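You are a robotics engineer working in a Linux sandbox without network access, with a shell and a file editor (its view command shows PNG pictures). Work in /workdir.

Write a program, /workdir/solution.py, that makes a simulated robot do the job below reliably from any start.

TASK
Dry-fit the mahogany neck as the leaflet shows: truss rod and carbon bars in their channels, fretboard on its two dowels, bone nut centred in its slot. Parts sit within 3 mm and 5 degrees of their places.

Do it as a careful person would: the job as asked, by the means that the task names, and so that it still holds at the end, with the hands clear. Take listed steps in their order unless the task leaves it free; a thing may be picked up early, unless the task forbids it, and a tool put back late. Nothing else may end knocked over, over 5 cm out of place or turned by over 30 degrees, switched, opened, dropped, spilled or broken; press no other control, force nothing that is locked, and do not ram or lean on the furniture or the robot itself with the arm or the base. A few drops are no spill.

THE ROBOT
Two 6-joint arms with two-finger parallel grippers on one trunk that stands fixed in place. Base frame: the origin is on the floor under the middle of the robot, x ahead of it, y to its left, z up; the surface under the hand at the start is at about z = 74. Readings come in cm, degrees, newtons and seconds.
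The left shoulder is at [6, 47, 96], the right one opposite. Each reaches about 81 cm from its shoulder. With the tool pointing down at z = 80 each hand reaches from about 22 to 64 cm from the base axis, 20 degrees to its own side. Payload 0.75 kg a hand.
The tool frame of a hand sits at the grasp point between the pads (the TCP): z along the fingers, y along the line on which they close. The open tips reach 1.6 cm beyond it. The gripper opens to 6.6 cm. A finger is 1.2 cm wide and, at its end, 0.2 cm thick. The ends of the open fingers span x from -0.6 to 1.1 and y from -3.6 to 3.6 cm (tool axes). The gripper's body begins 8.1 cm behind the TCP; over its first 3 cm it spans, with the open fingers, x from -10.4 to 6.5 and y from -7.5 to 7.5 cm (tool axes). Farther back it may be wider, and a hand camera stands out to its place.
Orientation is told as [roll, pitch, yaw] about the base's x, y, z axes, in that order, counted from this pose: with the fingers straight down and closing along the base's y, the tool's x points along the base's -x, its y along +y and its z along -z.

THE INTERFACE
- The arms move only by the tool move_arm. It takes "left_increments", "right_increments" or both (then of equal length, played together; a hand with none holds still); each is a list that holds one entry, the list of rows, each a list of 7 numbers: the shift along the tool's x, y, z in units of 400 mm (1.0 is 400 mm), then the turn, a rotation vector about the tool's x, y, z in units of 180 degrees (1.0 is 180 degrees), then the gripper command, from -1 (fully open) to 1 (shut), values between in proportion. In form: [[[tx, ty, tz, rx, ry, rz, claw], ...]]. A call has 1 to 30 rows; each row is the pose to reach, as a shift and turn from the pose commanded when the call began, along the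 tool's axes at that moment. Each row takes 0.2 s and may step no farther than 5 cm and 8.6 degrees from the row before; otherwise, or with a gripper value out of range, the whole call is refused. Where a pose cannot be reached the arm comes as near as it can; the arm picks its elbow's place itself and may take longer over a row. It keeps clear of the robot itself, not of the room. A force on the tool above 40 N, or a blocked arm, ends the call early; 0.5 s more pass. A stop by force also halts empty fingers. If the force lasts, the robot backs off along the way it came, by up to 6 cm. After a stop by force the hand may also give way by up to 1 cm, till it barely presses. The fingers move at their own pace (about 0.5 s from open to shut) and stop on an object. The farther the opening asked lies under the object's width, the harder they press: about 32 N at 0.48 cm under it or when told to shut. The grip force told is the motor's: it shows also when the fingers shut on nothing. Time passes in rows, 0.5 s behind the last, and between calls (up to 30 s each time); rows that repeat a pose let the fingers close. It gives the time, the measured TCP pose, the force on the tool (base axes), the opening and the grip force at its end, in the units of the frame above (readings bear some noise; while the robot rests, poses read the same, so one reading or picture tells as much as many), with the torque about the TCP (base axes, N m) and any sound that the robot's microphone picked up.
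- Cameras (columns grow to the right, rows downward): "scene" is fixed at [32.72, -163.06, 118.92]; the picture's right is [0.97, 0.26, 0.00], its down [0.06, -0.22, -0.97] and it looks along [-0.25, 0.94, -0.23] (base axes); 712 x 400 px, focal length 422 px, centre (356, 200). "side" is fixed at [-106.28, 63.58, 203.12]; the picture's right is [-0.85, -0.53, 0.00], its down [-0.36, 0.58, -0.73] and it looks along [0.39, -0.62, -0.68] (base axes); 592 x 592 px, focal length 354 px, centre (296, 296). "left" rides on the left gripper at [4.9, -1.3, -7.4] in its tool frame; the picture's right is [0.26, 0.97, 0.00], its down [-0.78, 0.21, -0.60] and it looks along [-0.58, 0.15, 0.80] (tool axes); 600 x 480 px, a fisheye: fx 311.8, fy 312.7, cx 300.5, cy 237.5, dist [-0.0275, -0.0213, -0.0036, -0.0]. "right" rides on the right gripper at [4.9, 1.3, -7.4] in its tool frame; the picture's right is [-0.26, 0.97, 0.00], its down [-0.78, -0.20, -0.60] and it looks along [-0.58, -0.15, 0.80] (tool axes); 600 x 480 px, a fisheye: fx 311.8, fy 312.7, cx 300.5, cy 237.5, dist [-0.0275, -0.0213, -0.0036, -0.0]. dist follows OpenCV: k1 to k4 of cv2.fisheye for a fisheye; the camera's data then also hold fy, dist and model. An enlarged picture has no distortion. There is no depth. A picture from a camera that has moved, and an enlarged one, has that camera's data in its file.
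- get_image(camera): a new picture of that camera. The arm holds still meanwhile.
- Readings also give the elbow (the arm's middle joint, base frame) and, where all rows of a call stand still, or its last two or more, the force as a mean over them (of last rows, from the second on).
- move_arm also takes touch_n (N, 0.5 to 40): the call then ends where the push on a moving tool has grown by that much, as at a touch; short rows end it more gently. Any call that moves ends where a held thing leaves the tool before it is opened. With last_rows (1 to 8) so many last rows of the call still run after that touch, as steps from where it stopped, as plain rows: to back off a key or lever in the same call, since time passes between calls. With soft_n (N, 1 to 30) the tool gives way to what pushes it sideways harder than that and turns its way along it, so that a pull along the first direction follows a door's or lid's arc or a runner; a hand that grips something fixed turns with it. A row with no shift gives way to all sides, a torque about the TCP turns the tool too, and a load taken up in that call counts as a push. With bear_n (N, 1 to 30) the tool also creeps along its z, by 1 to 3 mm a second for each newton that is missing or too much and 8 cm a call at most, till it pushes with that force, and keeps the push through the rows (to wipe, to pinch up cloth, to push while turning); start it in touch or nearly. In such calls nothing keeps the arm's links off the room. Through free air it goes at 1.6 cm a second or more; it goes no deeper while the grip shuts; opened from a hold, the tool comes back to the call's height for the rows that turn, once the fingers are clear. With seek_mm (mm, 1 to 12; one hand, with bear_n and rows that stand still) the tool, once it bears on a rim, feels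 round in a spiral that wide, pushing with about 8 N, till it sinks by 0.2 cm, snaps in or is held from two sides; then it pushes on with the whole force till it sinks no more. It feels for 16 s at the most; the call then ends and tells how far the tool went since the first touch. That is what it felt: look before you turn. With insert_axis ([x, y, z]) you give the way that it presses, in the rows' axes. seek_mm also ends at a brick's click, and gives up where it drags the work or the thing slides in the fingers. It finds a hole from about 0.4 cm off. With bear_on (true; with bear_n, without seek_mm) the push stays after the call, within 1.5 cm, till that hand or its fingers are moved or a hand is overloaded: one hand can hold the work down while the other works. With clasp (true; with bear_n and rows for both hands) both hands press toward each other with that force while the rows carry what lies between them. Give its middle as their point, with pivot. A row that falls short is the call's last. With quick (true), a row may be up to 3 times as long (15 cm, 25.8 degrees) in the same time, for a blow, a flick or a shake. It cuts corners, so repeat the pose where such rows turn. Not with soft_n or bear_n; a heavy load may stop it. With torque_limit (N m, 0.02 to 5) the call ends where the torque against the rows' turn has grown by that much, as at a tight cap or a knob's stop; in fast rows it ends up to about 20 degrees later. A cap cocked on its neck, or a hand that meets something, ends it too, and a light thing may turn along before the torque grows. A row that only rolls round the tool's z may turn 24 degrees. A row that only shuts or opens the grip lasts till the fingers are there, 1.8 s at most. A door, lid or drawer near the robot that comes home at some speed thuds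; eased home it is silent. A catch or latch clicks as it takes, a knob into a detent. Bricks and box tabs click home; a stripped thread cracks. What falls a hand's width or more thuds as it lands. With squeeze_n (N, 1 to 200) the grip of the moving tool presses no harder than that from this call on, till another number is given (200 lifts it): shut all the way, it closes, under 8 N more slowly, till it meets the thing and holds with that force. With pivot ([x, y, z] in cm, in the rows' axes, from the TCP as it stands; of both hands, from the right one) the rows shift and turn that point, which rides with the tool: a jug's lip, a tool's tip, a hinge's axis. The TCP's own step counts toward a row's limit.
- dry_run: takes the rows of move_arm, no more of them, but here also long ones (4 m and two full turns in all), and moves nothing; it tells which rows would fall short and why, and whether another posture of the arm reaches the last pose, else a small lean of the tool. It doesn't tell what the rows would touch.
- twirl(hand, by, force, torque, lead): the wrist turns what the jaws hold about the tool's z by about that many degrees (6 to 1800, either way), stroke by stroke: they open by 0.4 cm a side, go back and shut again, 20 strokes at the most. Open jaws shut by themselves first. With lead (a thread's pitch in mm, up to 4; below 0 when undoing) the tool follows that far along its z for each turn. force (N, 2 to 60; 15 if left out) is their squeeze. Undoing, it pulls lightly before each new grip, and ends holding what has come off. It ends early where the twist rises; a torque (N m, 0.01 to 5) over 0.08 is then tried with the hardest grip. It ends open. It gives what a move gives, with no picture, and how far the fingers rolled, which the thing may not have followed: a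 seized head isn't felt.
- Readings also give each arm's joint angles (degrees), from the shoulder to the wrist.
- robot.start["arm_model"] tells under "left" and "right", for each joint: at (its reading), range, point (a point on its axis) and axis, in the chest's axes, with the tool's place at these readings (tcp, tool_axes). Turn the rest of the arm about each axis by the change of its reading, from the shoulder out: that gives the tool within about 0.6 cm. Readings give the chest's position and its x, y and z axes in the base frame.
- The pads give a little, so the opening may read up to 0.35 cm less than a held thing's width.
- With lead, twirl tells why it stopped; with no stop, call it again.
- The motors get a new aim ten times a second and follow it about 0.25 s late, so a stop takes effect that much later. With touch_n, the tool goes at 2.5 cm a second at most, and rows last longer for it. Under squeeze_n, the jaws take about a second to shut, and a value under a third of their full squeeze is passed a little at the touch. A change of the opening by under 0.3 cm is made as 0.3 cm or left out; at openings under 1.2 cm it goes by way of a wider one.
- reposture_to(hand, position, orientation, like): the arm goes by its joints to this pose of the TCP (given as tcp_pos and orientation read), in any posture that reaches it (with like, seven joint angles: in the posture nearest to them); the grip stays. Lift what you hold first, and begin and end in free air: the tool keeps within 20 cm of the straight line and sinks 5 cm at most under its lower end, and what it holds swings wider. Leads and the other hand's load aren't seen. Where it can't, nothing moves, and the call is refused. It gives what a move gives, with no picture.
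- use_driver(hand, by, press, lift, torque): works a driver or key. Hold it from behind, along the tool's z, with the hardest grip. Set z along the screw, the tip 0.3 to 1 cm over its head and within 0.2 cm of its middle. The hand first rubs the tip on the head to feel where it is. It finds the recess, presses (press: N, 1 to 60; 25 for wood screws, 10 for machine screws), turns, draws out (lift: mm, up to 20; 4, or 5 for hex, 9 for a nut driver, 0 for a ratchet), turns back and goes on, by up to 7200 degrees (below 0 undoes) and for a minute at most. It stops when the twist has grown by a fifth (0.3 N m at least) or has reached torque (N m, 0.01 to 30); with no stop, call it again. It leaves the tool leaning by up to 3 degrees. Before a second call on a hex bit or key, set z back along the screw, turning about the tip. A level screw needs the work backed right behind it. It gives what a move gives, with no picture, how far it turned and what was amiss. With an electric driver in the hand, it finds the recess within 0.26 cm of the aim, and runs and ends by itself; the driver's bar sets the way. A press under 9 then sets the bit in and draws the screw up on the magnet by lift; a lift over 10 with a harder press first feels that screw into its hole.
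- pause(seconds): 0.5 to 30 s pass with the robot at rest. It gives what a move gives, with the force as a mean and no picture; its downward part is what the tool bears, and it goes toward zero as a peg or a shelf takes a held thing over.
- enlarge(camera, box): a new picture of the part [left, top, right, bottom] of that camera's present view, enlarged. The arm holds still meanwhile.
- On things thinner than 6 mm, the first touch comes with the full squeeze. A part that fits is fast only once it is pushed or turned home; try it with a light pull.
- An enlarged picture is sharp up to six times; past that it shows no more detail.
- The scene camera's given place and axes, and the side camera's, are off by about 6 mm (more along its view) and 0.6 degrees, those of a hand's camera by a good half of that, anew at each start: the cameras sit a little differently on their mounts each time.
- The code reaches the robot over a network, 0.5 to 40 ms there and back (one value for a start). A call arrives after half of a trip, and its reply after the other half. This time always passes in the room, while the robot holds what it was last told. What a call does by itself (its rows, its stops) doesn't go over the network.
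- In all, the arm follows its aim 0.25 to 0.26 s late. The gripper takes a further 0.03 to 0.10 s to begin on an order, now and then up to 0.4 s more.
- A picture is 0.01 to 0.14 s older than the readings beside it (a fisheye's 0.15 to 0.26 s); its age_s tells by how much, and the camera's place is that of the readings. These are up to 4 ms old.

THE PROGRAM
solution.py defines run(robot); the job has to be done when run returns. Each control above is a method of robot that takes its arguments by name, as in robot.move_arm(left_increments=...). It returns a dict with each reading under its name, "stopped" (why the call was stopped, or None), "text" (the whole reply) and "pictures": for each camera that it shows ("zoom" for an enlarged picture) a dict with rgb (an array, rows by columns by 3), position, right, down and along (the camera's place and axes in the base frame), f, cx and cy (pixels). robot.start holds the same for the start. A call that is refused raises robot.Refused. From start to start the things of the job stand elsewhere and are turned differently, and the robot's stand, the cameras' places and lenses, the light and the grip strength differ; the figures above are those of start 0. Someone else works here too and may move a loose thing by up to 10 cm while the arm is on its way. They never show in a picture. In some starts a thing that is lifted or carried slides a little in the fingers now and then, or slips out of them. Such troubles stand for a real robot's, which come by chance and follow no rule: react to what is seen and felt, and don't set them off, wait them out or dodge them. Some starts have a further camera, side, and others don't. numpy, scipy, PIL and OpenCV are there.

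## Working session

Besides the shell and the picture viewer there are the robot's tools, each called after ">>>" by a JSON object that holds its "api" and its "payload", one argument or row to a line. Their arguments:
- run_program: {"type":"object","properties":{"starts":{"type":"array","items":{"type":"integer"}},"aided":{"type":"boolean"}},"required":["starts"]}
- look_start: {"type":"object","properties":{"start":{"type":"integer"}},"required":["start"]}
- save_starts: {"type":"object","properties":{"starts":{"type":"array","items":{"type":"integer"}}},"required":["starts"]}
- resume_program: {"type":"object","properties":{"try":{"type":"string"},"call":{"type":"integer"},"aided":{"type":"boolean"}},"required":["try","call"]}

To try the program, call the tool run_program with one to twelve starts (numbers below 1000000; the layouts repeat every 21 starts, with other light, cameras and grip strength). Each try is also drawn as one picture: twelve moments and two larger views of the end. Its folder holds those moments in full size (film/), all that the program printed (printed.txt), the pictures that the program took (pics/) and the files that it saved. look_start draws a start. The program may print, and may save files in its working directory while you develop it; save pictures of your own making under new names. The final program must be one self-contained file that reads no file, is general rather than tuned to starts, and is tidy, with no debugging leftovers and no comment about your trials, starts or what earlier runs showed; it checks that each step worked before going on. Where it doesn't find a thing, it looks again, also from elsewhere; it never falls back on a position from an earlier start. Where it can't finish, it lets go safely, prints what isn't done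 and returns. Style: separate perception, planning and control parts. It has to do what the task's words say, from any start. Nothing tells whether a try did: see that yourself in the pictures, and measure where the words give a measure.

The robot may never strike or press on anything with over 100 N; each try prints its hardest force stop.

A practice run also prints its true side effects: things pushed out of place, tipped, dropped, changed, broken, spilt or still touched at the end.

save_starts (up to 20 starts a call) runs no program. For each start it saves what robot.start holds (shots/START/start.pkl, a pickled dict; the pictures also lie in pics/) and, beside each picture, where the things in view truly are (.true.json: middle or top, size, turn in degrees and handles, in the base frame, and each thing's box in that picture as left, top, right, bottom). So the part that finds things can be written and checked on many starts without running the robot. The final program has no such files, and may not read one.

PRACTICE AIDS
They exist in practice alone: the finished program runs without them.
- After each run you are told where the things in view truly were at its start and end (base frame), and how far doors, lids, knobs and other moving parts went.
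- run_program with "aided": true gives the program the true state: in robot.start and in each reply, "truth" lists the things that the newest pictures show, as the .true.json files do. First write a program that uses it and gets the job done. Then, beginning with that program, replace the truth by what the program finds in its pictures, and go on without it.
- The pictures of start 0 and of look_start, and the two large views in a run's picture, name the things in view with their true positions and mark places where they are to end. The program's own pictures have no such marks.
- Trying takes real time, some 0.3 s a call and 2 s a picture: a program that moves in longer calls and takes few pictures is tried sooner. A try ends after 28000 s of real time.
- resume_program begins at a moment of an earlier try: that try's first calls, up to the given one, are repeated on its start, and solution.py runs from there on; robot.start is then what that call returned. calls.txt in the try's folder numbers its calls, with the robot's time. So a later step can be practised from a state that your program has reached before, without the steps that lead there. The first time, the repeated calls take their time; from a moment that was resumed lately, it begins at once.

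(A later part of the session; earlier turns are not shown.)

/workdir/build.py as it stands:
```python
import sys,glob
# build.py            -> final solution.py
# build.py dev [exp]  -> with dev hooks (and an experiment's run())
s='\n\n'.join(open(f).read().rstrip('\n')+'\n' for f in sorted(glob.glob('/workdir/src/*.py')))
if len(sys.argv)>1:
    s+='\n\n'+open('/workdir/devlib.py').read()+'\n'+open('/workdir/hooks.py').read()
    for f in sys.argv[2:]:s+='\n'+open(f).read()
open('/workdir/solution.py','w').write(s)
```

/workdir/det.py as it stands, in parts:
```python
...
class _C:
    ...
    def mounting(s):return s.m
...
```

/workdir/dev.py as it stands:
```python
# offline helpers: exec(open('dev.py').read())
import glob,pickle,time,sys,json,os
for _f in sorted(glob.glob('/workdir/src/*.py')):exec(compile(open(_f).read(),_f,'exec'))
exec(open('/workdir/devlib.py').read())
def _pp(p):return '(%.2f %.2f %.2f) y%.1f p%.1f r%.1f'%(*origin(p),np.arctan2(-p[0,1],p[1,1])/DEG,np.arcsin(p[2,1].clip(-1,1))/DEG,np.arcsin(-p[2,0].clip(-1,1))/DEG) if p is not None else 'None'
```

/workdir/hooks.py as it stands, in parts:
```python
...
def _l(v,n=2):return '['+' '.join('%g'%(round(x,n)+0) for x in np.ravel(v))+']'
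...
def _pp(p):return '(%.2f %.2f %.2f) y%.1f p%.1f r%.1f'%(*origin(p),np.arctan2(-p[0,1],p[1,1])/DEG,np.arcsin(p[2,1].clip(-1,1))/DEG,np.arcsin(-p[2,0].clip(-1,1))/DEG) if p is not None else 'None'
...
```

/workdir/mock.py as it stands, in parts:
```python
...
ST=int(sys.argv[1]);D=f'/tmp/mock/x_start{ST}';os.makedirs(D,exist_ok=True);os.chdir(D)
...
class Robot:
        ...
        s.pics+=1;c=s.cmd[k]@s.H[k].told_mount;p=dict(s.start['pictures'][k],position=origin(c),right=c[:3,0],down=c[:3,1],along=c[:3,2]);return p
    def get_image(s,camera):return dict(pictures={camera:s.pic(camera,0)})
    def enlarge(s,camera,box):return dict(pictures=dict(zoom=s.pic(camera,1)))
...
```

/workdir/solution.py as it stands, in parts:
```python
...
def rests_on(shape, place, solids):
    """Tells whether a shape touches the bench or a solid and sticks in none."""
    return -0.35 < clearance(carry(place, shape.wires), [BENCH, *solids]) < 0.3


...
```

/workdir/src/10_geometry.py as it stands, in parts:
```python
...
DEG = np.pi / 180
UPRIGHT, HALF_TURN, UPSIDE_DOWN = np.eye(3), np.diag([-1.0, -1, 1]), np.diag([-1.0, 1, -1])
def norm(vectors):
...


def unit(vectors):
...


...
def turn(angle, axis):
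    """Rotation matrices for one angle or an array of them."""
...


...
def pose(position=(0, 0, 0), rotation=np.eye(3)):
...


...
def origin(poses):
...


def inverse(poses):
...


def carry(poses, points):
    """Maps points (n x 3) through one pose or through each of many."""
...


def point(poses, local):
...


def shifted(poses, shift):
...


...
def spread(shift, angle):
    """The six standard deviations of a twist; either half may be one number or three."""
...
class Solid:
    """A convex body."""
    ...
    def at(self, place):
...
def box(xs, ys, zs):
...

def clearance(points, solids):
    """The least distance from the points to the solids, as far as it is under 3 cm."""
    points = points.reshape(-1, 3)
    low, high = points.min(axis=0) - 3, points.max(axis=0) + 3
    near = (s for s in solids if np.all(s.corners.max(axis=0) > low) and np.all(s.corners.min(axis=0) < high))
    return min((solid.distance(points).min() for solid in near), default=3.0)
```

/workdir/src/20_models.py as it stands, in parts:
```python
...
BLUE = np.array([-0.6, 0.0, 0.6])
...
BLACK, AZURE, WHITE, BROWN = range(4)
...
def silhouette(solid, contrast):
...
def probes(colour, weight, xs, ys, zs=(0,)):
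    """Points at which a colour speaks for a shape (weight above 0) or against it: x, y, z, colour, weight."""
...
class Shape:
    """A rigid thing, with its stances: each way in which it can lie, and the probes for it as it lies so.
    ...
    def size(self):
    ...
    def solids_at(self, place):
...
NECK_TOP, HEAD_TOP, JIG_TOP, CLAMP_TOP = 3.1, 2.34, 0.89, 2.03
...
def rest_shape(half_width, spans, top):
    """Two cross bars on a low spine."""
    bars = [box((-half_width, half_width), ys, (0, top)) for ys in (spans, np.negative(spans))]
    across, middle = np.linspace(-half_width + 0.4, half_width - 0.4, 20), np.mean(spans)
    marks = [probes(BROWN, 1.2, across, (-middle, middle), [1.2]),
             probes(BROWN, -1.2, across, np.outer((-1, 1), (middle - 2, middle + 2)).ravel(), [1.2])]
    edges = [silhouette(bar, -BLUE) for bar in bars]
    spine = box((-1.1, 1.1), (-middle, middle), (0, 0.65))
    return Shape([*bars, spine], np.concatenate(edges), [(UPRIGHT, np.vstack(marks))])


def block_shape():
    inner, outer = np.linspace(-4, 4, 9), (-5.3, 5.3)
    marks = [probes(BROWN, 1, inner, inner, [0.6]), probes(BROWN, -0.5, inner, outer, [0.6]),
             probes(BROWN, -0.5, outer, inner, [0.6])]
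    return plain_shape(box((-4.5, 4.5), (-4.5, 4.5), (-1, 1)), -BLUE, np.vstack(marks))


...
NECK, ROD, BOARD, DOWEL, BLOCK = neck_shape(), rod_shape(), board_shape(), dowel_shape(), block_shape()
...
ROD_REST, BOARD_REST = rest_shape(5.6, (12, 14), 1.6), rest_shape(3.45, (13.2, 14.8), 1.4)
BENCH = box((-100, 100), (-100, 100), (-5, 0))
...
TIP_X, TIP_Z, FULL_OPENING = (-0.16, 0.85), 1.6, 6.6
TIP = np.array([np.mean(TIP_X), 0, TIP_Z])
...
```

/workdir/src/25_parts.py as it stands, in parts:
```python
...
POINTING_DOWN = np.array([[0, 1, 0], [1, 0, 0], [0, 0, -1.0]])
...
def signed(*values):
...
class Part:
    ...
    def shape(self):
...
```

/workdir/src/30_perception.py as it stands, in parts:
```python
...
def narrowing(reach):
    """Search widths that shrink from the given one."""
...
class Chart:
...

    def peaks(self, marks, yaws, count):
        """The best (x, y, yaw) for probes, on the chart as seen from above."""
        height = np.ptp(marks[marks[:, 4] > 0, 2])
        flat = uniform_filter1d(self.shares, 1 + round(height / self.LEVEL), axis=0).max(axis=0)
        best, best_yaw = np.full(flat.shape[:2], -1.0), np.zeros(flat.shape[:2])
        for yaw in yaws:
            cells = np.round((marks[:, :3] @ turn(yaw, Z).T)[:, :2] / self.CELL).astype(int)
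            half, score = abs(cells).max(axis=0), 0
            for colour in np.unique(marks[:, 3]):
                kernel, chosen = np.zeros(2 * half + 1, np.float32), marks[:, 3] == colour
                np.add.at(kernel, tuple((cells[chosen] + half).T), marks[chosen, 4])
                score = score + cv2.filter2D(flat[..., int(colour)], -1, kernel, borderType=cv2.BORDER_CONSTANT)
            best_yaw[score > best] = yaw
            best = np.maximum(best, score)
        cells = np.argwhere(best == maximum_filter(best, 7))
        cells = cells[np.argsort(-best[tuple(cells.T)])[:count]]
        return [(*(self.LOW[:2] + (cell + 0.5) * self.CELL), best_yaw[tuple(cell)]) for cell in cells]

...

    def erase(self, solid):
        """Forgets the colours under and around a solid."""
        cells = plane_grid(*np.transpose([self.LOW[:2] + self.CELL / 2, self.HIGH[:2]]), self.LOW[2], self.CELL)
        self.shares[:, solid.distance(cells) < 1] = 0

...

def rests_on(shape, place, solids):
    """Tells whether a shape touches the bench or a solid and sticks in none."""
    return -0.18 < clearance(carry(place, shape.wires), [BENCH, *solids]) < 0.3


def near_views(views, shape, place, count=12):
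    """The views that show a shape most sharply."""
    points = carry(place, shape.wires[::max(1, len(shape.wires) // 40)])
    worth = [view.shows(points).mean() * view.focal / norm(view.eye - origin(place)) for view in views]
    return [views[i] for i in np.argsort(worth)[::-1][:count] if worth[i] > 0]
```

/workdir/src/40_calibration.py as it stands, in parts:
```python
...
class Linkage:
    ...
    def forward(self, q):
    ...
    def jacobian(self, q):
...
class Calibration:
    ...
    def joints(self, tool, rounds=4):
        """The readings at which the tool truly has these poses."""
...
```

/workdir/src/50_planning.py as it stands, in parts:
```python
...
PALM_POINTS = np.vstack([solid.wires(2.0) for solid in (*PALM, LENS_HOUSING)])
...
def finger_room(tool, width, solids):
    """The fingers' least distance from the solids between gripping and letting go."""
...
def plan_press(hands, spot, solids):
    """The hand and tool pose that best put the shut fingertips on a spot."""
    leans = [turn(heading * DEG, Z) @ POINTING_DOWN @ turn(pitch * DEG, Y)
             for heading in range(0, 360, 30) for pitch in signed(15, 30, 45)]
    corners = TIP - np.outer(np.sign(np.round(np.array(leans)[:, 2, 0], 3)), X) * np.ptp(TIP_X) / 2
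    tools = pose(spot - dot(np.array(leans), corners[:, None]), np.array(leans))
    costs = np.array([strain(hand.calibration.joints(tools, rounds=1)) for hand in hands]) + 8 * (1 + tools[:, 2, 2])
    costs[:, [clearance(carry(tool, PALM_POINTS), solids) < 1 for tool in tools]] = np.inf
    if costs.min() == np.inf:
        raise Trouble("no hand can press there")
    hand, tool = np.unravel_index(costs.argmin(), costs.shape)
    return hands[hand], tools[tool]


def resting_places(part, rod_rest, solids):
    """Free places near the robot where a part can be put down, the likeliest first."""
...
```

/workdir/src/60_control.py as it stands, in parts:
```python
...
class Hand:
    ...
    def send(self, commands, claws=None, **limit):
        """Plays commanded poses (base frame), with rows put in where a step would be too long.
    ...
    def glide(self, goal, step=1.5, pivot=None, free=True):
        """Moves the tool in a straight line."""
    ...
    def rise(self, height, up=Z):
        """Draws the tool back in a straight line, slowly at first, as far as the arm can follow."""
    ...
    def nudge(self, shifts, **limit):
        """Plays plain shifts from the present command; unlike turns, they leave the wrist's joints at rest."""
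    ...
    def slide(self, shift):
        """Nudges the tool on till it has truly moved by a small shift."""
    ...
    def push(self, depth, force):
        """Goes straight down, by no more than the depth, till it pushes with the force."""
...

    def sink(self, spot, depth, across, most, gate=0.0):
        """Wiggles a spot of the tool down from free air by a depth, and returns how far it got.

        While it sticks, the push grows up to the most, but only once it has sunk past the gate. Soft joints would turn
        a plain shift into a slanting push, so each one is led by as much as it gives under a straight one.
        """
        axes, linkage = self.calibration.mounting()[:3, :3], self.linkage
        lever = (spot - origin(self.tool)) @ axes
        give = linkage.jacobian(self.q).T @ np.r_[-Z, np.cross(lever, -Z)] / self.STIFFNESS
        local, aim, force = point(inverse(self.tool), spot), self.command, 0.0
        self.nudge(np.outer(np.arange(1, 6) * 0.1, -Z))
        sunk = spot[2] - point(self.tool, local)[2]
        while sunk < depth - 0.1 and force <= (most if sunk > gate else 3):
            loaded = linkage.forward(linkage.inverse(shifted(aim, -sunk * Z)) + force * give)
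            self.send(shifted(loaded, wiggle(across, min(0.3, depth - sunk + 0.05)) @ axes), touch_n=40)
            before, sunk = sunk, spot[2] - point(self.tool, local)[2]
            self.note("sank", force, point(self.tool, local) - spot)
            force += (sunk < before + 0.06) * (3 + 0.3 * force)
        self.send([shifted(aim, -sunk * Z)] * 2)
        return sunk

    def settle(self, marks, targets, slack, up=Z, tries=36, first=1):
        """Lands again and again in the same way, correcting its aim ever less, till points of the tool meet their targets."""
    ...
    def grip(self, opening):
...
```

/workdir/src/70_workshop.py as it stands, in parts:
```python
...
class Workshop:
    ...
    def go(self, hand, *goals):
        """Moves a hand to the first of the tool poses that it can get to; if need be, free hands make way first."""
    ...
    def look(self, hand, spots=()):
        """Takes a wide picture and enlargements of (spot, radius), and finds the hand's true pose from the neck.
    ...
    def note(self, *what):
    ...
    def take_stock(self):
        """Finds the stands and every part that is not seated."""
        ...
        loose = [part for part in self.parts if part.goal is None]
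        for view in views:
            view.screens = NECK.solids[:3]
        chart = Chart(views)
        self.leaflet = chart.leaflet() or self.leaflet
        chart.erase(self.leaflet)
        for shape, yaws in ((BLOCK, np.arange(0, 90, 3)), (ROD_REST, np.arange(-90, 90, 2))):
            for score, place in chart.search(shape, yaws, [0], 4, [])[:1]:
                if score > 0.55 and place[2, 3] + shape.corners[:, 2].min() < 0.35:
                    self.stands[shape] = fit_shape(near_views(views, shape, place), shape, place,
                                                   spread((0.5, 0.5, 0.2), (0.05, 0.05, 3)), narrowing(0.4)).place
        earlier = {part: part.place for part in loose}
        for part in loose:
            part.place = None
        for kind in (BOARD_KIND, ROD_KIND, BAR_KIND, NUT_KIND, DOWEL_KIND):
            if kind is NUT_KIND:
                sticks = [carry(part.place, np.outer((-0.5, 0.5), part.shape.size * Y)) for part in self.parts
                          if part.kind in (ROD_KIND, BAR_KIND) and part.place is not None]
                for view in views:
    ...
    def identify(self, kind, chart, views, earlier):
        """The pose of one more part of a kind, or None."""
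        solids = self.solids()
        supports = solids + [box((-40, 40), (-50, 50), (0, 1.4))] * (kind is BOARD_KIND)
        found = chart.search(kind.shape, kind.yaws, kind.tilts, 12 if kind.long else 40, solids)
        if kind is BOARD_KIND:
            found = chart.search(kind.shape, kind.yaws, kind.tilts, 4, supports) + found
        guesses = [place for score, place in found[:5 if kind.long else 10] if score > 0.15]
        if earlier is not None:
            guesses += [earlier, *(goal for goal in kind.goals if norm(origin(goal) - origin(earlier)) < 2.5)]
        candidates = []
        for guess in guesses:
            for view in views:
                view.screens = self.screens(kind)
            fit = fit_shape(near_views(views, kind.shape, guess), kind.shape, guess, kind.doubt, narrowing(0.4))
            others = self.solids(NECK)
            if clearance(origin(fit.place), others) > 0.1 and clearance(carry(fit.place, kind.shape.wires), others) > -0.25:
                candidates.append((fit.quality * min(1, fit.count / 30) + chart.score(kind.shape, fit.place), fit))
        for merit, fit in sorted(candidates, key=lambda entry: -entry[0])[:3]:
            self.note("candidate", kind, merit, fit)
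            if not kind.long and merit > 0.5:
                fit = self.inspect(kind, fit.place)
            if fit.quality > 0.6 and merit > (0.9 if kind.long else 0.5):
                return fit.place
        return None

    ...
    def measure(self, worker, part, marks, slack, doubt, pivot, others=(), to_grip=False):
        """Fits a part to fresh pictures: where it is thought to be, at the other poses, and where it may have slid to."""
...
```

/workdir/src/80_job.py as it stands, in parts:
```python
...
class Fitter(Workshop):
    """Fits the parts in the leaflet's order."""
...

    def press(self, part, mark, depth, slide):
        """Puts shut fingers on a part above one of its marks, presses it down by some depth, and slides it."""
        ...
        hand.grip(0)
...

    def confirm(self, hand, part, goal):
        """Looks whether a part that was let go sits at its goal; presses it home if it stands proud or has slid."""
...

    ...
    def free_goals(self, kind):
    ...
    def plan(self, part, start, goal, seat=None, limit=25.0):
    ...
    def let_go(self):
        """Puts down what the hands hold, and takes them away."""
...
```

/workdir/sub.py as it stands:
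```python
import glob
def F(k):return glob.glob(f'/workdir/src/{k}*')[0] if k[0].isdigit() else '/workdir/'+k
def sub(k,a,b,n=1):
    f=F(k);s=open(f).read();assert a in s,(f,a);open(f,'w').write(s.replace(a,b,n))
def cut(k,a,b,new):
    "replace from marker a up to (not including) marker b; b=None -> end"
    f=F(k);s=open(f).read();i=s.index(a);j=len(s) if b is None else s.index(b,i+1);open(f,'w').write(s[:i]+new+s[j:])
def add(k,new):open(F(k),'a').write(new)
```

View /workdir/v/a.png

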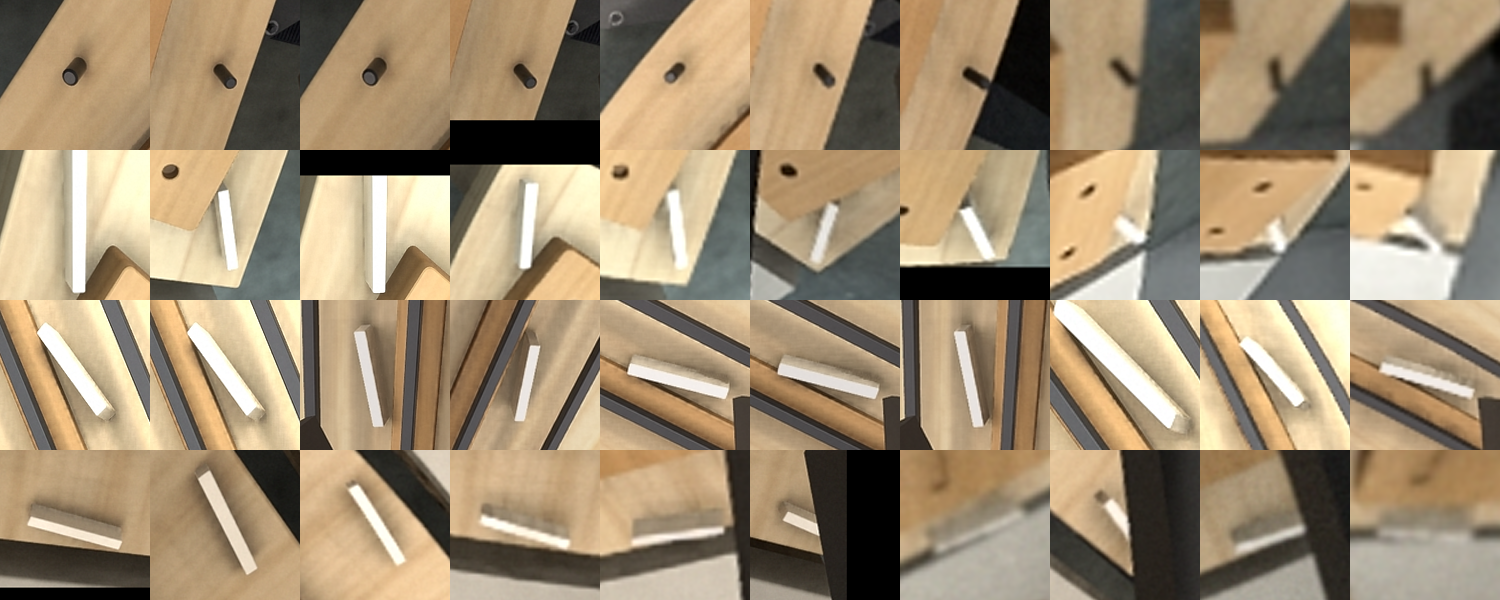

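```bash
cd /workdir; export OPENBLAS_NUM_THREADS=1; python3 - <<'EOF'
from sub import *
cut('30','    def peaks(self','    def erase','''    def peaks(self, flat, marks, yaws, count):
        """The best (x, y, yaw) for probes on a flattened chart."""
        best, best_yaw = np.full(flat.shape[:2], -1.0), np.zeros(flat.shape[:2])
        for yaw in yaws:
            cells = np.round((marks[:, :3] @ turn(yaw, Z).T)[:, :2] / self.CELL).astype(int)
            half, score = abs(cells).max(axis=0), 0
            for colour in np.unique(marks[:, 3]):
                kernel, chosen = np.zeros(2 * half + 1, np.float32), marks[:, 3] == colour
                np.add.at(kernel, tuple((cells[chosen] + half).T), marks[chosen, 4])
                score = score + cv2.filter2D(flat[..., int(colour)], -1, kernel, borderType=cv2.BORDER_CONSTANT)
            best_yaw[score > best] = yaw
            best = np.maximum(best, score)
        cells = np.argwhere(best == maximum_filter(best, 7))
        cells = cells[np.argsort(-best[tuple(cells.T)])[:count]]
        return [(*(self.LOW[:2] + (cell + 0.5) * self.CELL), best_yaw[tuple(cell)]) for cell in cells]

    def search(self, shape, yaws, tilts, count, solids):
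        """Likely poses of a shape that rests on the bench or on one of the solids, as (score, pose), the best first."""
        found = []
        for attitude, marks in shape.stances:
            heights = marks[marks[:, 4] > 0, 2] - (shape.corners @ attitude.T)[:, 2].min()
            layers = uniform_filter1d(self.shares, 1 + round(np.ptp(heights) / self.LEVEL), axis=0)
            flats = layers.max(axis=0), layers[abs(self.levels - heights.mean() - 0.1).argmin()]
            for x, y, yaw in (peak for flat in flats for peak in self.peaks(flat, marks, yaws * DEG, count)):
                turned = turn(yaw, Z) @ turn(np.array(tilts) * DEG, X) @ attitude
                lowest = carry(pose(rotation=turned), shape.corners)[..., 2].min(axis=-1)
                lifts = np.arange(0, NECK_TOP + 0.7, 0.1)[:, None] - lowest
                places = pose((x, y, 0) + lifts[..., None] * Z, turned).reshape(-1, 4, 4)
                scores = self.scores((attitude, marks), places)
                resting = (i for i in np.argsort(-scores)[:30] if rests_on(shape, places[i], solids))
                found += [(scores[i], places[i]) for i in itertools.islice(resting, 1)]
        found.sort(key=lambda entry: -entry[0])
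        corners = [carry(place, shape.corners) for _, place in found]
        return [entry for i, entry in enumerate(found) if all(norm(corners[i] - better).max() > 0.35 for better in corners[:i])]

''')
sub('30','return -0.18 < clearance','return -0.35 < clearance')
cut('20','    marks = [probes(BROWN, 1.2, across','def block_shape','''    along = np.linspace(2 - middle, middle - 2, 12)
    marks = [probes(BROWN, 1, across, (-middle, middle), [1.2]),
             probes(BROWN, -1, across, np.outer((-1, 1), (middle - 2, middle + 2)).ravel(), [1.2]),
             probes(BROWN, 0.6, (-0.8, 0.8), along, [0.6]), probes(BROWN, -0.6, (-1.6, 1.6), along, [0.6])]
    solids = [*bars, box((-1.1, 1.1), (-middle, middle), (0, 0.65))]
    return Shape(solids, np.concatenate([silhouette(solid, -BLUE) for solid in solids]), [(UPRIGHT, np.vstack(marks))])


''')
sub('70','''        solids = self.solids()
        supports =''','''        solids = self.solids() + [underpinned(part.shape.solids_at(part.place)[0]) for part in self.parts
                                  if kind is DOWEL_KIND and part.kind is BOARD_KIND and part.place is not None]
        supports =''')
sub('10','def clearance(','''def underpinned(solid):
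    """A body together with the space under it."""
    return Solid(np.vstack([solid.corners, solid.corners * (1, 1, 0)]))


def clearance(''')
sub('70','spread((0.5, 0.5, 0.2), (0.05, 0.05, 3)), narrowing(0.4))','spread((0.5, 0.5, 0.05), (0.05, 0.05, 3)), narrowing(0.6))')
EOF
(python3 det.py $(seq 42 52) > /tmp/d1.txt 2>&1 &) ; python3 det.py $(seq 53 62) > /tmp/d2.txt 2>&1; sleep 45; cat /tmp/d1.txt /tmp/d2.txt | sed 's/0\././g; s/tru .[01] //; s/car .[01] //g; s/dow .[012] //g; s/fre .[01] //; s/bc -\?.[01],-\?.[01] //; s/bs -\?.[01],-\?.[01] //; s/rs -\?.[01],-\?.[01] //'
```

```text
Still running in the background as job /tmp/bash_jobs.1000/b69a07c04610 (pid 8467).
```

```bash
cat /tmp/bash_jobs.1000/b69a07c04610/stdout; tail -1 /tmp/d1.txt
```

```text
42 L0 car NONE nut .1 | n+d+d+ 54s
43 L1 nut .1 | n+d+d+ 59s
44 L2 car NONE nut .1 | n+d+d+ 57s
45 L3 nut .1 | n+d+d+ 56s
46 L4 car NONE car NONE nut .2 | n+d+d+ 52s
47 L5 car NONE car NONE nut .1 | n+d+d+ 56s
48 L6 nut .1 | n+d+d+ 57s
49 L7 nut .1 | n+d+d+ 52s
50 L8 car NONE car NONE nut .1 | n+d+d+ 47s
51 L9 car[ .1 -.5  . ] car NONE dow NONE nut .1 | n+d-d+d-d-d- 48s
53 L11 nut .1 | n+d+d+ 56s
54 L12 car NONE car NONE dow NONE nut .1 | n+d+d-d-d- 56s
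55 L13 car NONE car NONE nut .1 | n+d+d+ 58s
56 L14 car NONE car NONE nut .1 | n+d+d+ 57s
57 L15 nut .0 | n+d+d+ 53s
58 L16 car NONE nut .2 | n+d+d+ 55s
59 L17 car NONE car NONE dow NONE dow NONE nut .1 | n+d-d-d-d-d-d- 56s
60 L18 car NONE car NONE nut .1 | n+d+d+ 51s
61 L19 car NONE car NONE nut .2 | n+d+d+ 47s
62 L20 car[-.1  6.3 -. ] car NONE nut .2 | n+d+d+ 47s
52 L10 tru 0.1 car NONE car NONE dow 0.1 dow NONE fre 0.1 nut 0.1 | bc -0.0,0.1 rs -0.1,-0.0 bs 0.0,0.0 n+d+d-d-d- 47s
```

```bash
cd /workdir; export OPENBLAS_NUM_THREADS=1; python3 - <<'EOF'
from sub import *
sub('70','''                if score > 0.55 and place[2, 3] + shape.corners[:, 2].min() < 0.35:
''','''                lift = place[2, 3] + shape.corners[:, 2].min()
                if score > 0.55 and lift < 0.35:
                    place = shifted(place, -lift * Z)
''')
sub('70','spread((0.5, 0.5, 0.05), (0.05, 0.05, 3))','spread((0.5, 0.5, 0.01), (0.01, 0.01, 3))')
EOF
python3 det.py 46 v | cut -c1-150 & python3 det.py 51 v | cut -c1-150; wait
```

```text
  cand fretboard 1.55 q0.93/2431 (12.39 -0.28 1.67) y-0.5 p0.1 r0.8 miss 0.04
  cand truss rod 1.90 q0.99/775 (-10.51 -9.58 1.92) y4.9 p0.0 r0.4 miss 0.07
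  cand carbon bar 1.70 q0.98/801 (-14.68 -9.95 1.67) y4.9 p0.1 r-0.1 miss 0.06
  cand carbon bar 1.66 q0.88/754 (-18.81 -10.83 1.71) y4.9 p0.0 r0.0 miss 0.53
  cand nut 1.70 q0.80/410 (-15.95 10.00 0.53) y9.2 p-0.1 r-1.3 miss 0.09
  cand dowel 1.29 q0.74/184 (-19.57 26.12 0.82) y22.8 p2.1 r0.2 miss 0.16
  cand dowel 1.19 q0.69/128 (-20.55 30.02 0.79) y19.8 p1.3 r0.2 miss 0.17
51 L9 tru 0.1 car 0.1 car[ 0.1 -0.5  0. ] dow 0.2 dow 0.2 fre 0.0 nut 0.1 | bc -0.0,0.1 rs -0.0,0.0 bs -0.0,0.0 n+d+d+ 52s
  cand fretboard 1.55 q0.87/2374 (15.06 -9.15 1.62) y4.6 p0.1 r1.1 miss 0.10
  cand truss rod 2.06 q0.99/808 (-10.56 -10.98 1.91) y-2.7 p0.1 r-0.2 miss 0.09
  cand carbon bar 1.85 q0.97/669 (-18.98 -10.64 1.69) y-2.7 p0.1 r-0.0 miss 0.09
  cand carbon bar 1.64 q0.85/835 (-14.77 -10.83 1.70) y-2.7 p0.2 r0.1 miss 0.07
  cand nut 1.66 q0.79/247 (-21.81 28.29 0.55) y7.0 p-0.2 r2.4 miss 0.15
  cand dowel 1.66 q0.94/188 (-13.95 14.63 0.91) y79.5 p0.3 r0.4 miss 0.06
  cand dowel 1.38 q0.61/152 (-22.58 12.11 1.07) y79.4 p-1.0 r-1.0 miss 0.19
46 L4 tru 0.1 car 0.1 car 0.1 dow 0.1 dow 0.2 fre 0.1 nut 0.2 | bc -0.1,0.1 rs -0.0,0.0 bs -0.0,0.1 n+d+d+ 53s
```

```bash
cd /workdir; export OPENBLAS_NUM_THREADS=1; python3 - <<'EOF'
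from sub import *
sub('30','''"""Likely poses of a shape that rests on the bench or on one of the solids, as (score, pose), the best first."""''','''"""Likely poses of a shape among the solids, as (score, pose), the best first."""''')
sub('30','''                resting = (i for i in np.argsort(-scores)[:30] if rests_on(shape, places[i], solids))
                found += [(scores[i], places[i]) for i in itertools.islice(resting, 1)]''','''                possible = (i for i in np.argsort(-scores)[:30] if can_lie(shape, places[i], solids))
                found += [(scores[i], places[i]) for i in itertools.islice(possible, 1)]''')
cut('30','def rests_on','def near_views','''def can_lie(shape, place, solids):
    """Tells whether a shape sticks in no solid. A small one has to touch one, while a long one may lie on unknown props."""
    gap = clearance(carry(place, shape.wires), [BENCH, *solids])
    return gap > -0.35 and (gap < 0.3 or shape.size.max() > 10) and clearance(origin(place), solids[len(NECK.solids):]) > 0


''')
sub('30',''' and clearance(origin(place), solids[len(NECK.solids):]) > 0''',''' and clearance(origin(place), solids) > 0''')
cut('70','        supports =','        if earlier is not None','''        found = chart.search(kind.shape, kind.yaws, kind.tilts, 20 if kind.long else 40, solids)
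        guesses = [place for score, place in found[:4 if kind.long else 10] if score > 0.15]
        guesses += [place @ pose(slide * Y) for place in guesses[:kind.long] for slide in (-1.2, -0.6, 0.6, 1.2)]
''')
EOF
cat > detall.sh <<'EOF'
export OPENBLAS_NUM_THREADS=1
python3 det.py $(seq 42 52) > /tmp/d1.txt 2>&1 & python3 det.py $(seq 53 62) > /tmp/d2.txt 2>&1; wait
cat /tmp/d1.txt /tmp/d2.txt | sed 's/0\././g; s/tru .[01] //; s/car .[01] //g; s/dow .[012] //g; s/fre .[01] //; s/nut .[012] //; s/bc -\?.[01],-\?.[01] //; s/bs -\?.[01],-\?.[01] //; s/rs -\?.[01],-\?.[01] //; s/| n+d+d+ //' | tr '\n' ';'
EOF
nohup bash detall.sh > /tmp/dall.txt 2>&1 &
sed -n '/def identify/,/def inspect/p' src/70*
```

```text
    def identify(self, kind, chart, views, earlier):
        """The pose of one more part of a kind, or None."""
        solids = self.solids() + [underpinned(part.shape.solids_at(part.place)[0]) for part in self.parts
                                  if kind is DOWEL_KIND and part.kind is BOARD_KIND and part.place is not None]
        found = chart.search(kind.shape, kind.yaws, kind.tilts, 20 if kind.long else 40, solids)
        guesses = [place for score, place in found[:4 if kind.long else 10] if score > 0.15]
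        guesses += [place @ pose(slide * Y) for place in guesses[:kind.long] for slide in (-1.2, -0.6, 0.6, 1.2)]
        if earlier is not None:
            guesses += [earlier, *(goal for goal in kind.goals if norm(origin(goal) - origin(earlier)) < 2.5)]
        candidates = []
        for guess in guesses:
            for view in views:
                view.screens = self.screens(kind)
            fit = fit_shape(near_views(views, kind.shape, guess), kind.shape, guess, kind.doubt, narrowing(0.4))
            others = self.solids(NECK)
            if clearance(origin(fit.place), others) > 0.1 and clearance(carry(fit.place, kind.shape.wires), others) > -0.25:
                candidates.append((fit.quality * min(1, fit.count / 30) + chart.score(kind.shape, fit.place), fit))
        for merit, fit in sorted(candidates, key=lambda entry: -entry[0])[:3]:
            self.note("candidate", kind, merit, fit)
            if not kind.long and merit > 0.5:
                fit = self.inspect(kind, fit.place)
            if fit.quality > 0.6 and merit > (0.9 if kind.long else 0.5):
                return fit.place
        return None

    def inspect(self, kind, place):
```

```bash
cd /workdir; export OPENBLAS_NUM_THREADS=1; cat > exp/farb.py <<'EOF'
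def _run(robot):
    F=Fitter(robot);F.take_stock()
    for p in F.parts:
        if p.kind in(ROD_KIND,BAR_KIND,DOWEL_KIND):g=F.free_goals(p.kind)[0];p.place=p.goal=g
    b=[p for p in F.parts if p.kind is BOARD_KIND][0];P=b.place
    near=next(resting_places(b,F.stands[ROD_REST],F.solids(b)))
    print('relay->goal %.1f'%F.plan(b,near,BOARD_KIND.goals[0]).cost,_pp(P))
    for dy in(0,-4,-8) if ST!=1 else (0,4,8):
        o=''
        for a,c in((0,0),(1.3,1.3),(2.6,2.6),(2.6,0),(2.6,1.3),(0,2.6),(3.4,3.4)):
            Q=P@pose((-(a+c)/2,dy,0),turn(-(a-c)/28,Z))
            o+=' (%g,%g) %.1f/%.1f'%(a,c,F.plan(b,Q,BOARD_KIND.goals[0]).cost,F.plan(b,Q,near,seat=0).cost)
        print(' dy',dy,o)
EOF
for s in 4 6 7 5 1 16; do echo L$s; timeout 300 python3 mock.py $s exp/farb.py quiet | grep -v MOCK; done; cat /tmp/dall.txt
```

```text
L4
relay->goal 0.5 (15.10 -9.20 1.70) y5.0 p0.0 r-0.0
 dy 0  (0,0) inf/inf (1.3,1.3) inf/inf (2.6,2.6) inf/inf (2.6,0) inf/inf (2.6,1.3) inf/inf (0,2.6) inf/inf (3.4,3.4) 8.0/inf
 dy -4  (0,0) inf/inf (1.3,1.3) inf/inf (2.6,2.6) inf/inf (2.6,0) inf/inf (2.6,1.3) inf/inf (0,2.6) inf/inf (3.4,3.4) 7.4/inf
 dy -8  (0,0) inf/inf (1.3,1.3) inf/inf (2.6,2.6) inf/inf (2.6,0) inf/inf (2.6,1.3) inf/inf (0,2.6) inf/inf (3.4,3.4) 7.2/inf
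L6
relay->goal 1.1 (11.10 -6.60 1.70) y-1.0 p0.0 r-0.0
 dy 0  (0,0) inf/inf (1.3,1.3) inf/inf (2.6,2.6) 6.6/inf (2.6,0) 7.6/inf (2.6,1.3) 7.6/inf (0,2.6) inf/inf (3.4,3.4) 6.3/inf
 dy -4  (0,0) 5.7/inf (1.3,1.3) 4.4/5.1 (2.6,2.6) 3.6/4.8 (2.6,0) 3.5/3.8 (2.6,1.3) 4.0/4.0 (0,2.6) 5.8/inf (3.4,3.4) 3.5/4.0
 dy -8  (0,0) 3.7/4.2 (1.3,1.3) 3.1/3.3 (2.6,2.6) 2.6/2.7 (2.6,0) 2.6/2.7 (2.6,1.3) 2.5/2.7 (0,2.6) 3.8/4.3 (3.4,3.4) 2.4/2.5
L7
relay->goal 1.0 (11.90 -13.20 1.70) y4.0 p0.0 r-0.0
 dy 0  (0,0) inf/inf (1.3,1.3) inf/inf (2.6,2.6) inf/inf (2.6,0) inf/inf (2.6,1.3) inf/inf (0,2.6) inf/inf (3.4,3.4) inf/inf
 dy -4  (0,0) inf/inf (1.3,1.3) inf/inf (2.6,2.6) inf/inf (2.6,0) inf/inf (2.6,1.3) inf/inf (0,2.6) inf/inf (3.4,3.4) inf/inf
 dy -8  (0,0) inf/inf (1.3,1.3) inf/inf (2.6,2.6) inf/inf (2.6,0) inf/inf (2.6,1.3) inf/inf (0,2.6) inf/inf (3.4,3.4) inf/inf
L5
relay->goal 0.4 (11.50 -6.50 1.70) y-0.0 p0.0 r-0.0
 dy 0  (0,0) 5.5/5.8 (1.3,1.3) 4.3/4.3 (2.6,2.6) 3.4/3.3 (2.6,0) 3.5/3.4 (2.6,1.3) 3.4/3.3 (0,2.6) 5.5/5.7 (3.4,3.4) 2.8/2.8
 dy -4  (0,0) 4.8/4.7 (1.3,1.3) 3.6/3.6 (2.6,2.6) 2.7/2.7 (2.6,0) 2.9/2.8 (2.6,1.3) 2.8/2.7 (0,2.6) 4.4/4.6 (3.4,3.4) 2.4/2.3
 dy -8  (0,0) 4.3/4.5 (1.3,1.3) 3.3/3.2 (2.6,2.6) 2.4/2.3 (2.6,0) 2.5/2.5 (2.6,1.3) 2.4/2.4 (0,2.6) 4.1/4.2 (3.4,3.4) 2.0/1.9
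L1
relay->goal 1.1 (11.90 1.90 1.70) y-2.0 p0.0 r-0.0
 dy 0  (0,0) 7.5/9.2 (1.3,1.3) 5.8/6.9 (2.6,2.6) 4.5/4.7 (2.6,0) 7.4/inf (2.6,1.3) 5.4/7.1 (0,2.6) 4.6/4.8 (3.4,3.4) 4.0/3.9
 dy 4  (0,0) 5.3/6.0 (1.3,1.3) 4.2/4.4 (2.6,2.6) 3.4/3.1 (2.6,0) 5.1/5.8 (2.6,1.3) 4.1/4.3 (0,2.6) 3.4/3.3 (3.4,3.4) 3.2/2.8
 dy 8  (0,0) 4.1/4.3 (1.3,1.3) 3.5/3.2 (2.6,2.6) 3.2/2.7 (2.6,0) 4.2/4.0 (2.6,1.3) 3.7/3.4 (0,2.6) 3.1/2.5 (3.4,3.4) 2.8/1.9
L16
relay->goal 0.3 (10.10 1.10 1.70) y1.0 p0.0 r-0.0
 dy 0  (0,0) 4.9/4.7 (1.3,1.3) 3.9/3.8 (2.6,2.6) 3.2/3.1 (2.6,0) 3.1/2.9 (2.6,1.3) 3.1/2.9 (0,2.6) 4.8/4.6 (3.4,3.4) inf/inf
 dy -4  (0,0) 4.2/4.0 (1.3,1.3) 3.2/3.0 (2.6,2.6) 2.6/2.5 (2.6,0) 2.6/2.4 (2.6,1.3) 2.6/2.4 (0,2.6) 4.0/3.8 (3.4,3.4) inf/inf
 dy -8  (0,0) 3.6/3.3 (1.3,1.3) 2.7/2.5 (2.6,2.6) 2.1/1.9 (2.6,0) 2.2/2.0 (2.6,1.3) 2.2/2.0 (0,2.6) 3.4/3.2 (3.4,3.4) 2.2/2.0
```

```bash
cd /workdir; export OPENBLAS_NUM_THREADS=1; cat /tmp/dall.txt; echo; python3 - <<'EOF'
from sub import *
cut('80','    def press(self','    def confirm','''    def poise(self, spot, solids):
        """Brings shut fingertips just above a spot; returns the hand, and its pose when they touch the spot."""
        hand, tool = plan_press(self.hands, spot, solids)
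        self.go(hand, shifted(tool, 3 * Z))
        hand.grip(0)
        self.look(hand)
        tips = np.array([(x, 0, TIP_Z) for x in TIP_X])
        hand.glide(shifted(tool, Z))
        hand.settle(tips, carry(tool, tips) + 0.25 * Z, np.tile((0.06, 0.06, 0.12), (2, 1)))
        return hand, tool

    def press(self, part, mark, depth, slide):
        """Presses a part down above one of its marks by some depth, and slides it."""
        spot = point(part.place, (*(0.9 * mark[:2]), 0)) + Z * part.shape.size[2] / 2
        hand, tool = self.poise(spot, self.solids(part))
        touch = point(hand.tool @ inverse(tool), spot)
        hand.sink(touch, touch[2] - spot[2] + depth + 0.05, part.kind.across, part.kind.firmness)
        if slide.any():
            hand.nudge([-0.15 * Z, -0.3 * Z])
            hand.slide(slide)
        hand.rise(3.5)
        hand.grip(2)
        return hand

''')
sub('50','for pitch in signed(15, 30, 45)]','for pitch in signed(15, 30, 42, 52)]')
sub('60','''    def sink(self''','''    def drag(self, spot, shift, force):
        """Puts a spot of the tool down from just above a thing, and draws it along under a straight push."""
        axes, linkage, local = self.calibration.mounting()[:3, :3], self.linkage, point(inverse(self.tool), spot)
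        way, aim, start = unit(shift), self.command, self.q
        load = np.r_[-Z, np.cross((spot - origin(self.tool)) @ axes, -Z)]
        give = force * linkage.jacobian(self.q).T @ load / self.STIFFNESS
        lead = np.linalg.solve(linkage.jacobian(self.q), np.r_[way @ axes, 0, 0, 0]) * norm(shift)
        lead = np.clip(lead / (0.3 * DEG), -1, 1) * self.PLAY
        lead[1] -= self.PLAY[1]
        gone = 0.0
        self.send(linkage.forward(linkage.inverse(shifted(aim, -0.3 * Z)) + np.outer((0.3, 0.6, 1, 1), give)), touch_n=40)
        spot = point(self.tool, local)
        for _ in range(8):
            rest = norm(shift) - (point(self.tool, local) - spot) @ way
            self.note("sank", force, point(self.tool, local) - spot)
            if rest < 0.12:
                break
            steps = gone + np.arange(1, 2 + min(rest, 1.0) // 0.2) * 0.2
            self.send(linkage.forward(linkage.inverse(shifted(aim, np.outer(steps, way @ axes) - 0.3 * Z)) + give + lead), touch_n=40)
            gone = steps[-1]

    def sink(self''')
EOF
cat > exp/drag.py <<'EOF'
ST=int(os.getcwd().split('start')[-1]);_run_full=_run
def _tr(F,h):
    r=F.hands[0].robot._r.get_image(camera=h.side)['truth'];r=r['things'] if isinstance(r,dict) else r
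    n=NECK0[0];c=np.array(n['centre'])
    print('\n TRUE',*['%s %s y%d t%d'%(e['name'][-9:],_l(e['centre']-c*(1,1,0),1),e['yaw']-n['yaw'],e['tilt']) for e in r if e['name'] in('dotted fretboard','fretboard rest','dowel block')])
def _run(robot):
    if ST%21 not in(4,7,6,11):return _run_full(robot)
    F=Fitter(robot);F.take_stock();b=[p for p in F.parts if p.kind is BOARD_KIND][0]
    for force in(4,9):
        if ST%21==11:
            spot=point(F.stands[BLOCK],Z);sh=-X*1.0;sol=[s for s in F.solids()]
        else:
            spot=point(b.place,(0.5,0 if ST%21!=6 else -10,.3));sh=-X*1.3 if ST%21!=6 else -3*Y;sol=F.solids(b)
        h,tool=F.poise(spot,sol);print('\nq',(h.q/DEG).round(),'z',tool[:3,2]);_tr(F,h)
        h.drag(point(h.tool@inverse(tool),spot),sh,force);print('\n force',h.robot.pause(seconds=.5)[h.side+'_ft_force']);h.rise(3.5);h.grip(6.6);_tr(F,h)
        if ST%21==11:F.stands[BLOCK]=shifted(F.stands[BLOCK],sh);continue
        old=b.place;h.busy=True
        try:F.measure(h,b,np.array(BOARD_KIND.marks),BOARD_KIND.slack,spread((1,1,.1),(.3,1,2)),origin(old),[shifted(old,sh*k) for k in(.5,1)])
        except Trouble as t:print(t)
        h.busy=False
    F.let_go()
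EOF
python3 build.py dev exp/drag.py; mkdir -p /tmp/mock; cat > /tmp/m.py <<'EOF'
EOF
sed -i 's/^def _tr(F,h):/def _tr(F,h):\n    if not NECK0:return/' exp/drag.py; sed -i "s/    def get_image(s,camera)/    def pause(s,seconds):return s.reply()\n    def get_image(s,camera)/" mock.py; for s in 4 7 6 11; do timeout 200 python3 mock.py $s exp/drag.py quiet 2>&1 | tail -8 | cut -c1-260; done;  python3 build.py dev exp/drag.py
```

```text
    s.start=pickle.load(open(f'/workdir/shots/{ST%21}/start.pkl','rb'));s.calls=0;s.t=0;s.pics=0
           ^^^^^^^^^^^^^^^^^
  File "/workdir/src/80_job.py", line 184, in poise
    hand, tool = plan_press(self.hands, spot, solids)
                 ~~~~~~~~~~^^^^^^^^^^^^^^^^^^^^^^^^^^
  File "/workdir/src/50_planning.py", line 220, in plan_press
    raise Trouble("no hand can press there")
Trouble: no hand can press there
q [ 18.  67.  40. -22.  34.  33.] z [ 0.67 -0.   -0.74]
   sank 4N[0 0 0]   sank 4N[-1.01 -0.02 0.02]   sank 4N[-1.41 -0.02 0.02]
 force [0, 0, 0]

q [ 18.  67.  40. -22.  34.  33.] z [ 0.67 -0.   -0.74]
   sank 9N[0 0 0]   sank 9N[-1.02 -0.04 0.04]   sank 9N[-1.42 -0.05 0.05]
 force [0, 0, 0]
MOCK 7 calls 25 pics 8 t 41 seated [0, 0, 0, 0, 0, 0, 0]
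q [31. 63. 44. -1. 43.  2.] z [ 0.43  0.25 -0.87]
   sank 4N[0 0 0]   sank 4N[-0.01 -1 0.01]   sank 4N[-0.02 -1.99 0.01]   sank 4N[-0.02 -2.99 0.02]
 force [0, 0, 0]

q [31. 63. 44. -1. 43.  2.] z [ 0.43  0.25 -0.87]
   sank 9N[0 0 0]   sank 9N[-0.02 -0.99 0.02]   sank 9N[-0.04 -1.98 0.03]   sank 9N[-0.05 -2.97 0.05]
 force [0, 0, 0]
MOCK 6 calls 36 pics 20 t 71 seated [0, 0, 0, 0, 0, 0, 0]
q [ -60.   50.   65.    0.   65. -120.] z [ 0.  0. -1.]
   sank 4N[0 0 0]   sank 4N[-1 0 0]
 force [0, 0, 0]

q [ -61.   49.   67.    0.   64. -121.] z [ 0.  0. -1.]
   sank 9N[0 0 0]   sank 9N[-0.99 0.01 0.01]
 force [0, 0, 0]
MOCK 11 calls 23 pics 2 t 42 seated [0, 0, 0, 0, 0, 0, 0]
```

```bash
cd /workdir; export OPENBLAS_NUM_THREADS=1; ps aux | grep -c "det.py"; cat /tmp/dall.txt; wc -l /tmp/d1.txt /tmp/d2.txt; cat > exp/t.py <<'EOF'
def _run(robot):
    F=Fitter(robot);F.take_stock();b=[p for p in F.parts if p.kind is BOARD_KIND][0];h=F.hands[0]
    for x,y in((.5,0),(0,-4),(0,-14)):
      spot=point(b.place,(x,y,.3))
      for hd in(90,105,270,285):
        o=''
        for pitch in(42,48,55,-42,-48,-55):
            R=turn(hd*DEG,Z)@POINTING_DOWN@turn(pitch*DEG,Y)
            if R[0,2]<0:continue
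            c=TIP-np.sign(R[2,0])*X*np.ptp(TIP_X)/2;T=pose(spot-R@c,R)
            o+=' %d %s %.1f %.2f'%(pitch,_l(h.calibration.joints(T)/DEG,0),clearance(carry(T,PALM_POINTS),F.solids(b)),finger_room(T,0,F.solids()))
        if hd>200 or y==0:print(x,y,hd,o)
EOF
python3 mock.py 4 exp/t.py quiet
```

```text
3
   5 /tmp/d1.txt
   5 /tmp/d2.txt
  10 total
0.5 0 90  -42 [27 79 17 -24 48 38] 2.8 0.00 -48 [28 71 36 -38 34 52] 1.6 0.00 -55 [29 69 46 -60 27 75] 1.2 0.00
0.5 0 105  -42 [24 71 34 -10 34 15] 2.7 0.00 -48 [24 67 46 -19 21 24] 1.6 0.00 -55 [24 65 54 -49 10 54] 1.0 0.00
0.5 0 270  42 [27 75 26 -27 43 -139] 0.3 0.00 48 [28 70 39 -40 33 -125] -0.9 -0.00 55 [29 68 48 -63 26 -102] -0.6 0.00
0.5 0 285  42 [24 69 38 -11 31 -164] 0.3 -0.00 48 [24 66 48 -21 19 -154] -0.9 0.00 55 [24 64 56 -56 9 -119] -1.0 0.00
0 -4 270  42 [24 67 43 -29 34 -137] 0.3 0.00 48 [24 64 52 -45 26 -121] -0.9 -0.00 55 [25 63 58 -73 21 -93] -0.6 0.00
0 -4 285  42 [20 64 49 -8 25 -169] 0.3 -0.00 48 [20 62 57 -17 14 -160] -0.9 0.00 55 [21 61 63 -79 5 -97] -1.0 0.00
0 -14 270  42 [14 60 57 -24 24 -147] 0.3 0.00 48 [14 59 64 -45 15 -126] -0.9 -0.00 55 [15 58 69 -97 12 -75] -1.0 0.00
0 -14 285  42 [10 59 58 9 20 168] 0.3 -0.00 48 [10 58 65 22 10 155] -0.9 0.00 55 [10 58 71 126 5 51] -1.0 0.00
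MOCK 4 calls 4 pics 0 t 7 seated [0, 0, 0, 0, 0, 0, 0]
```

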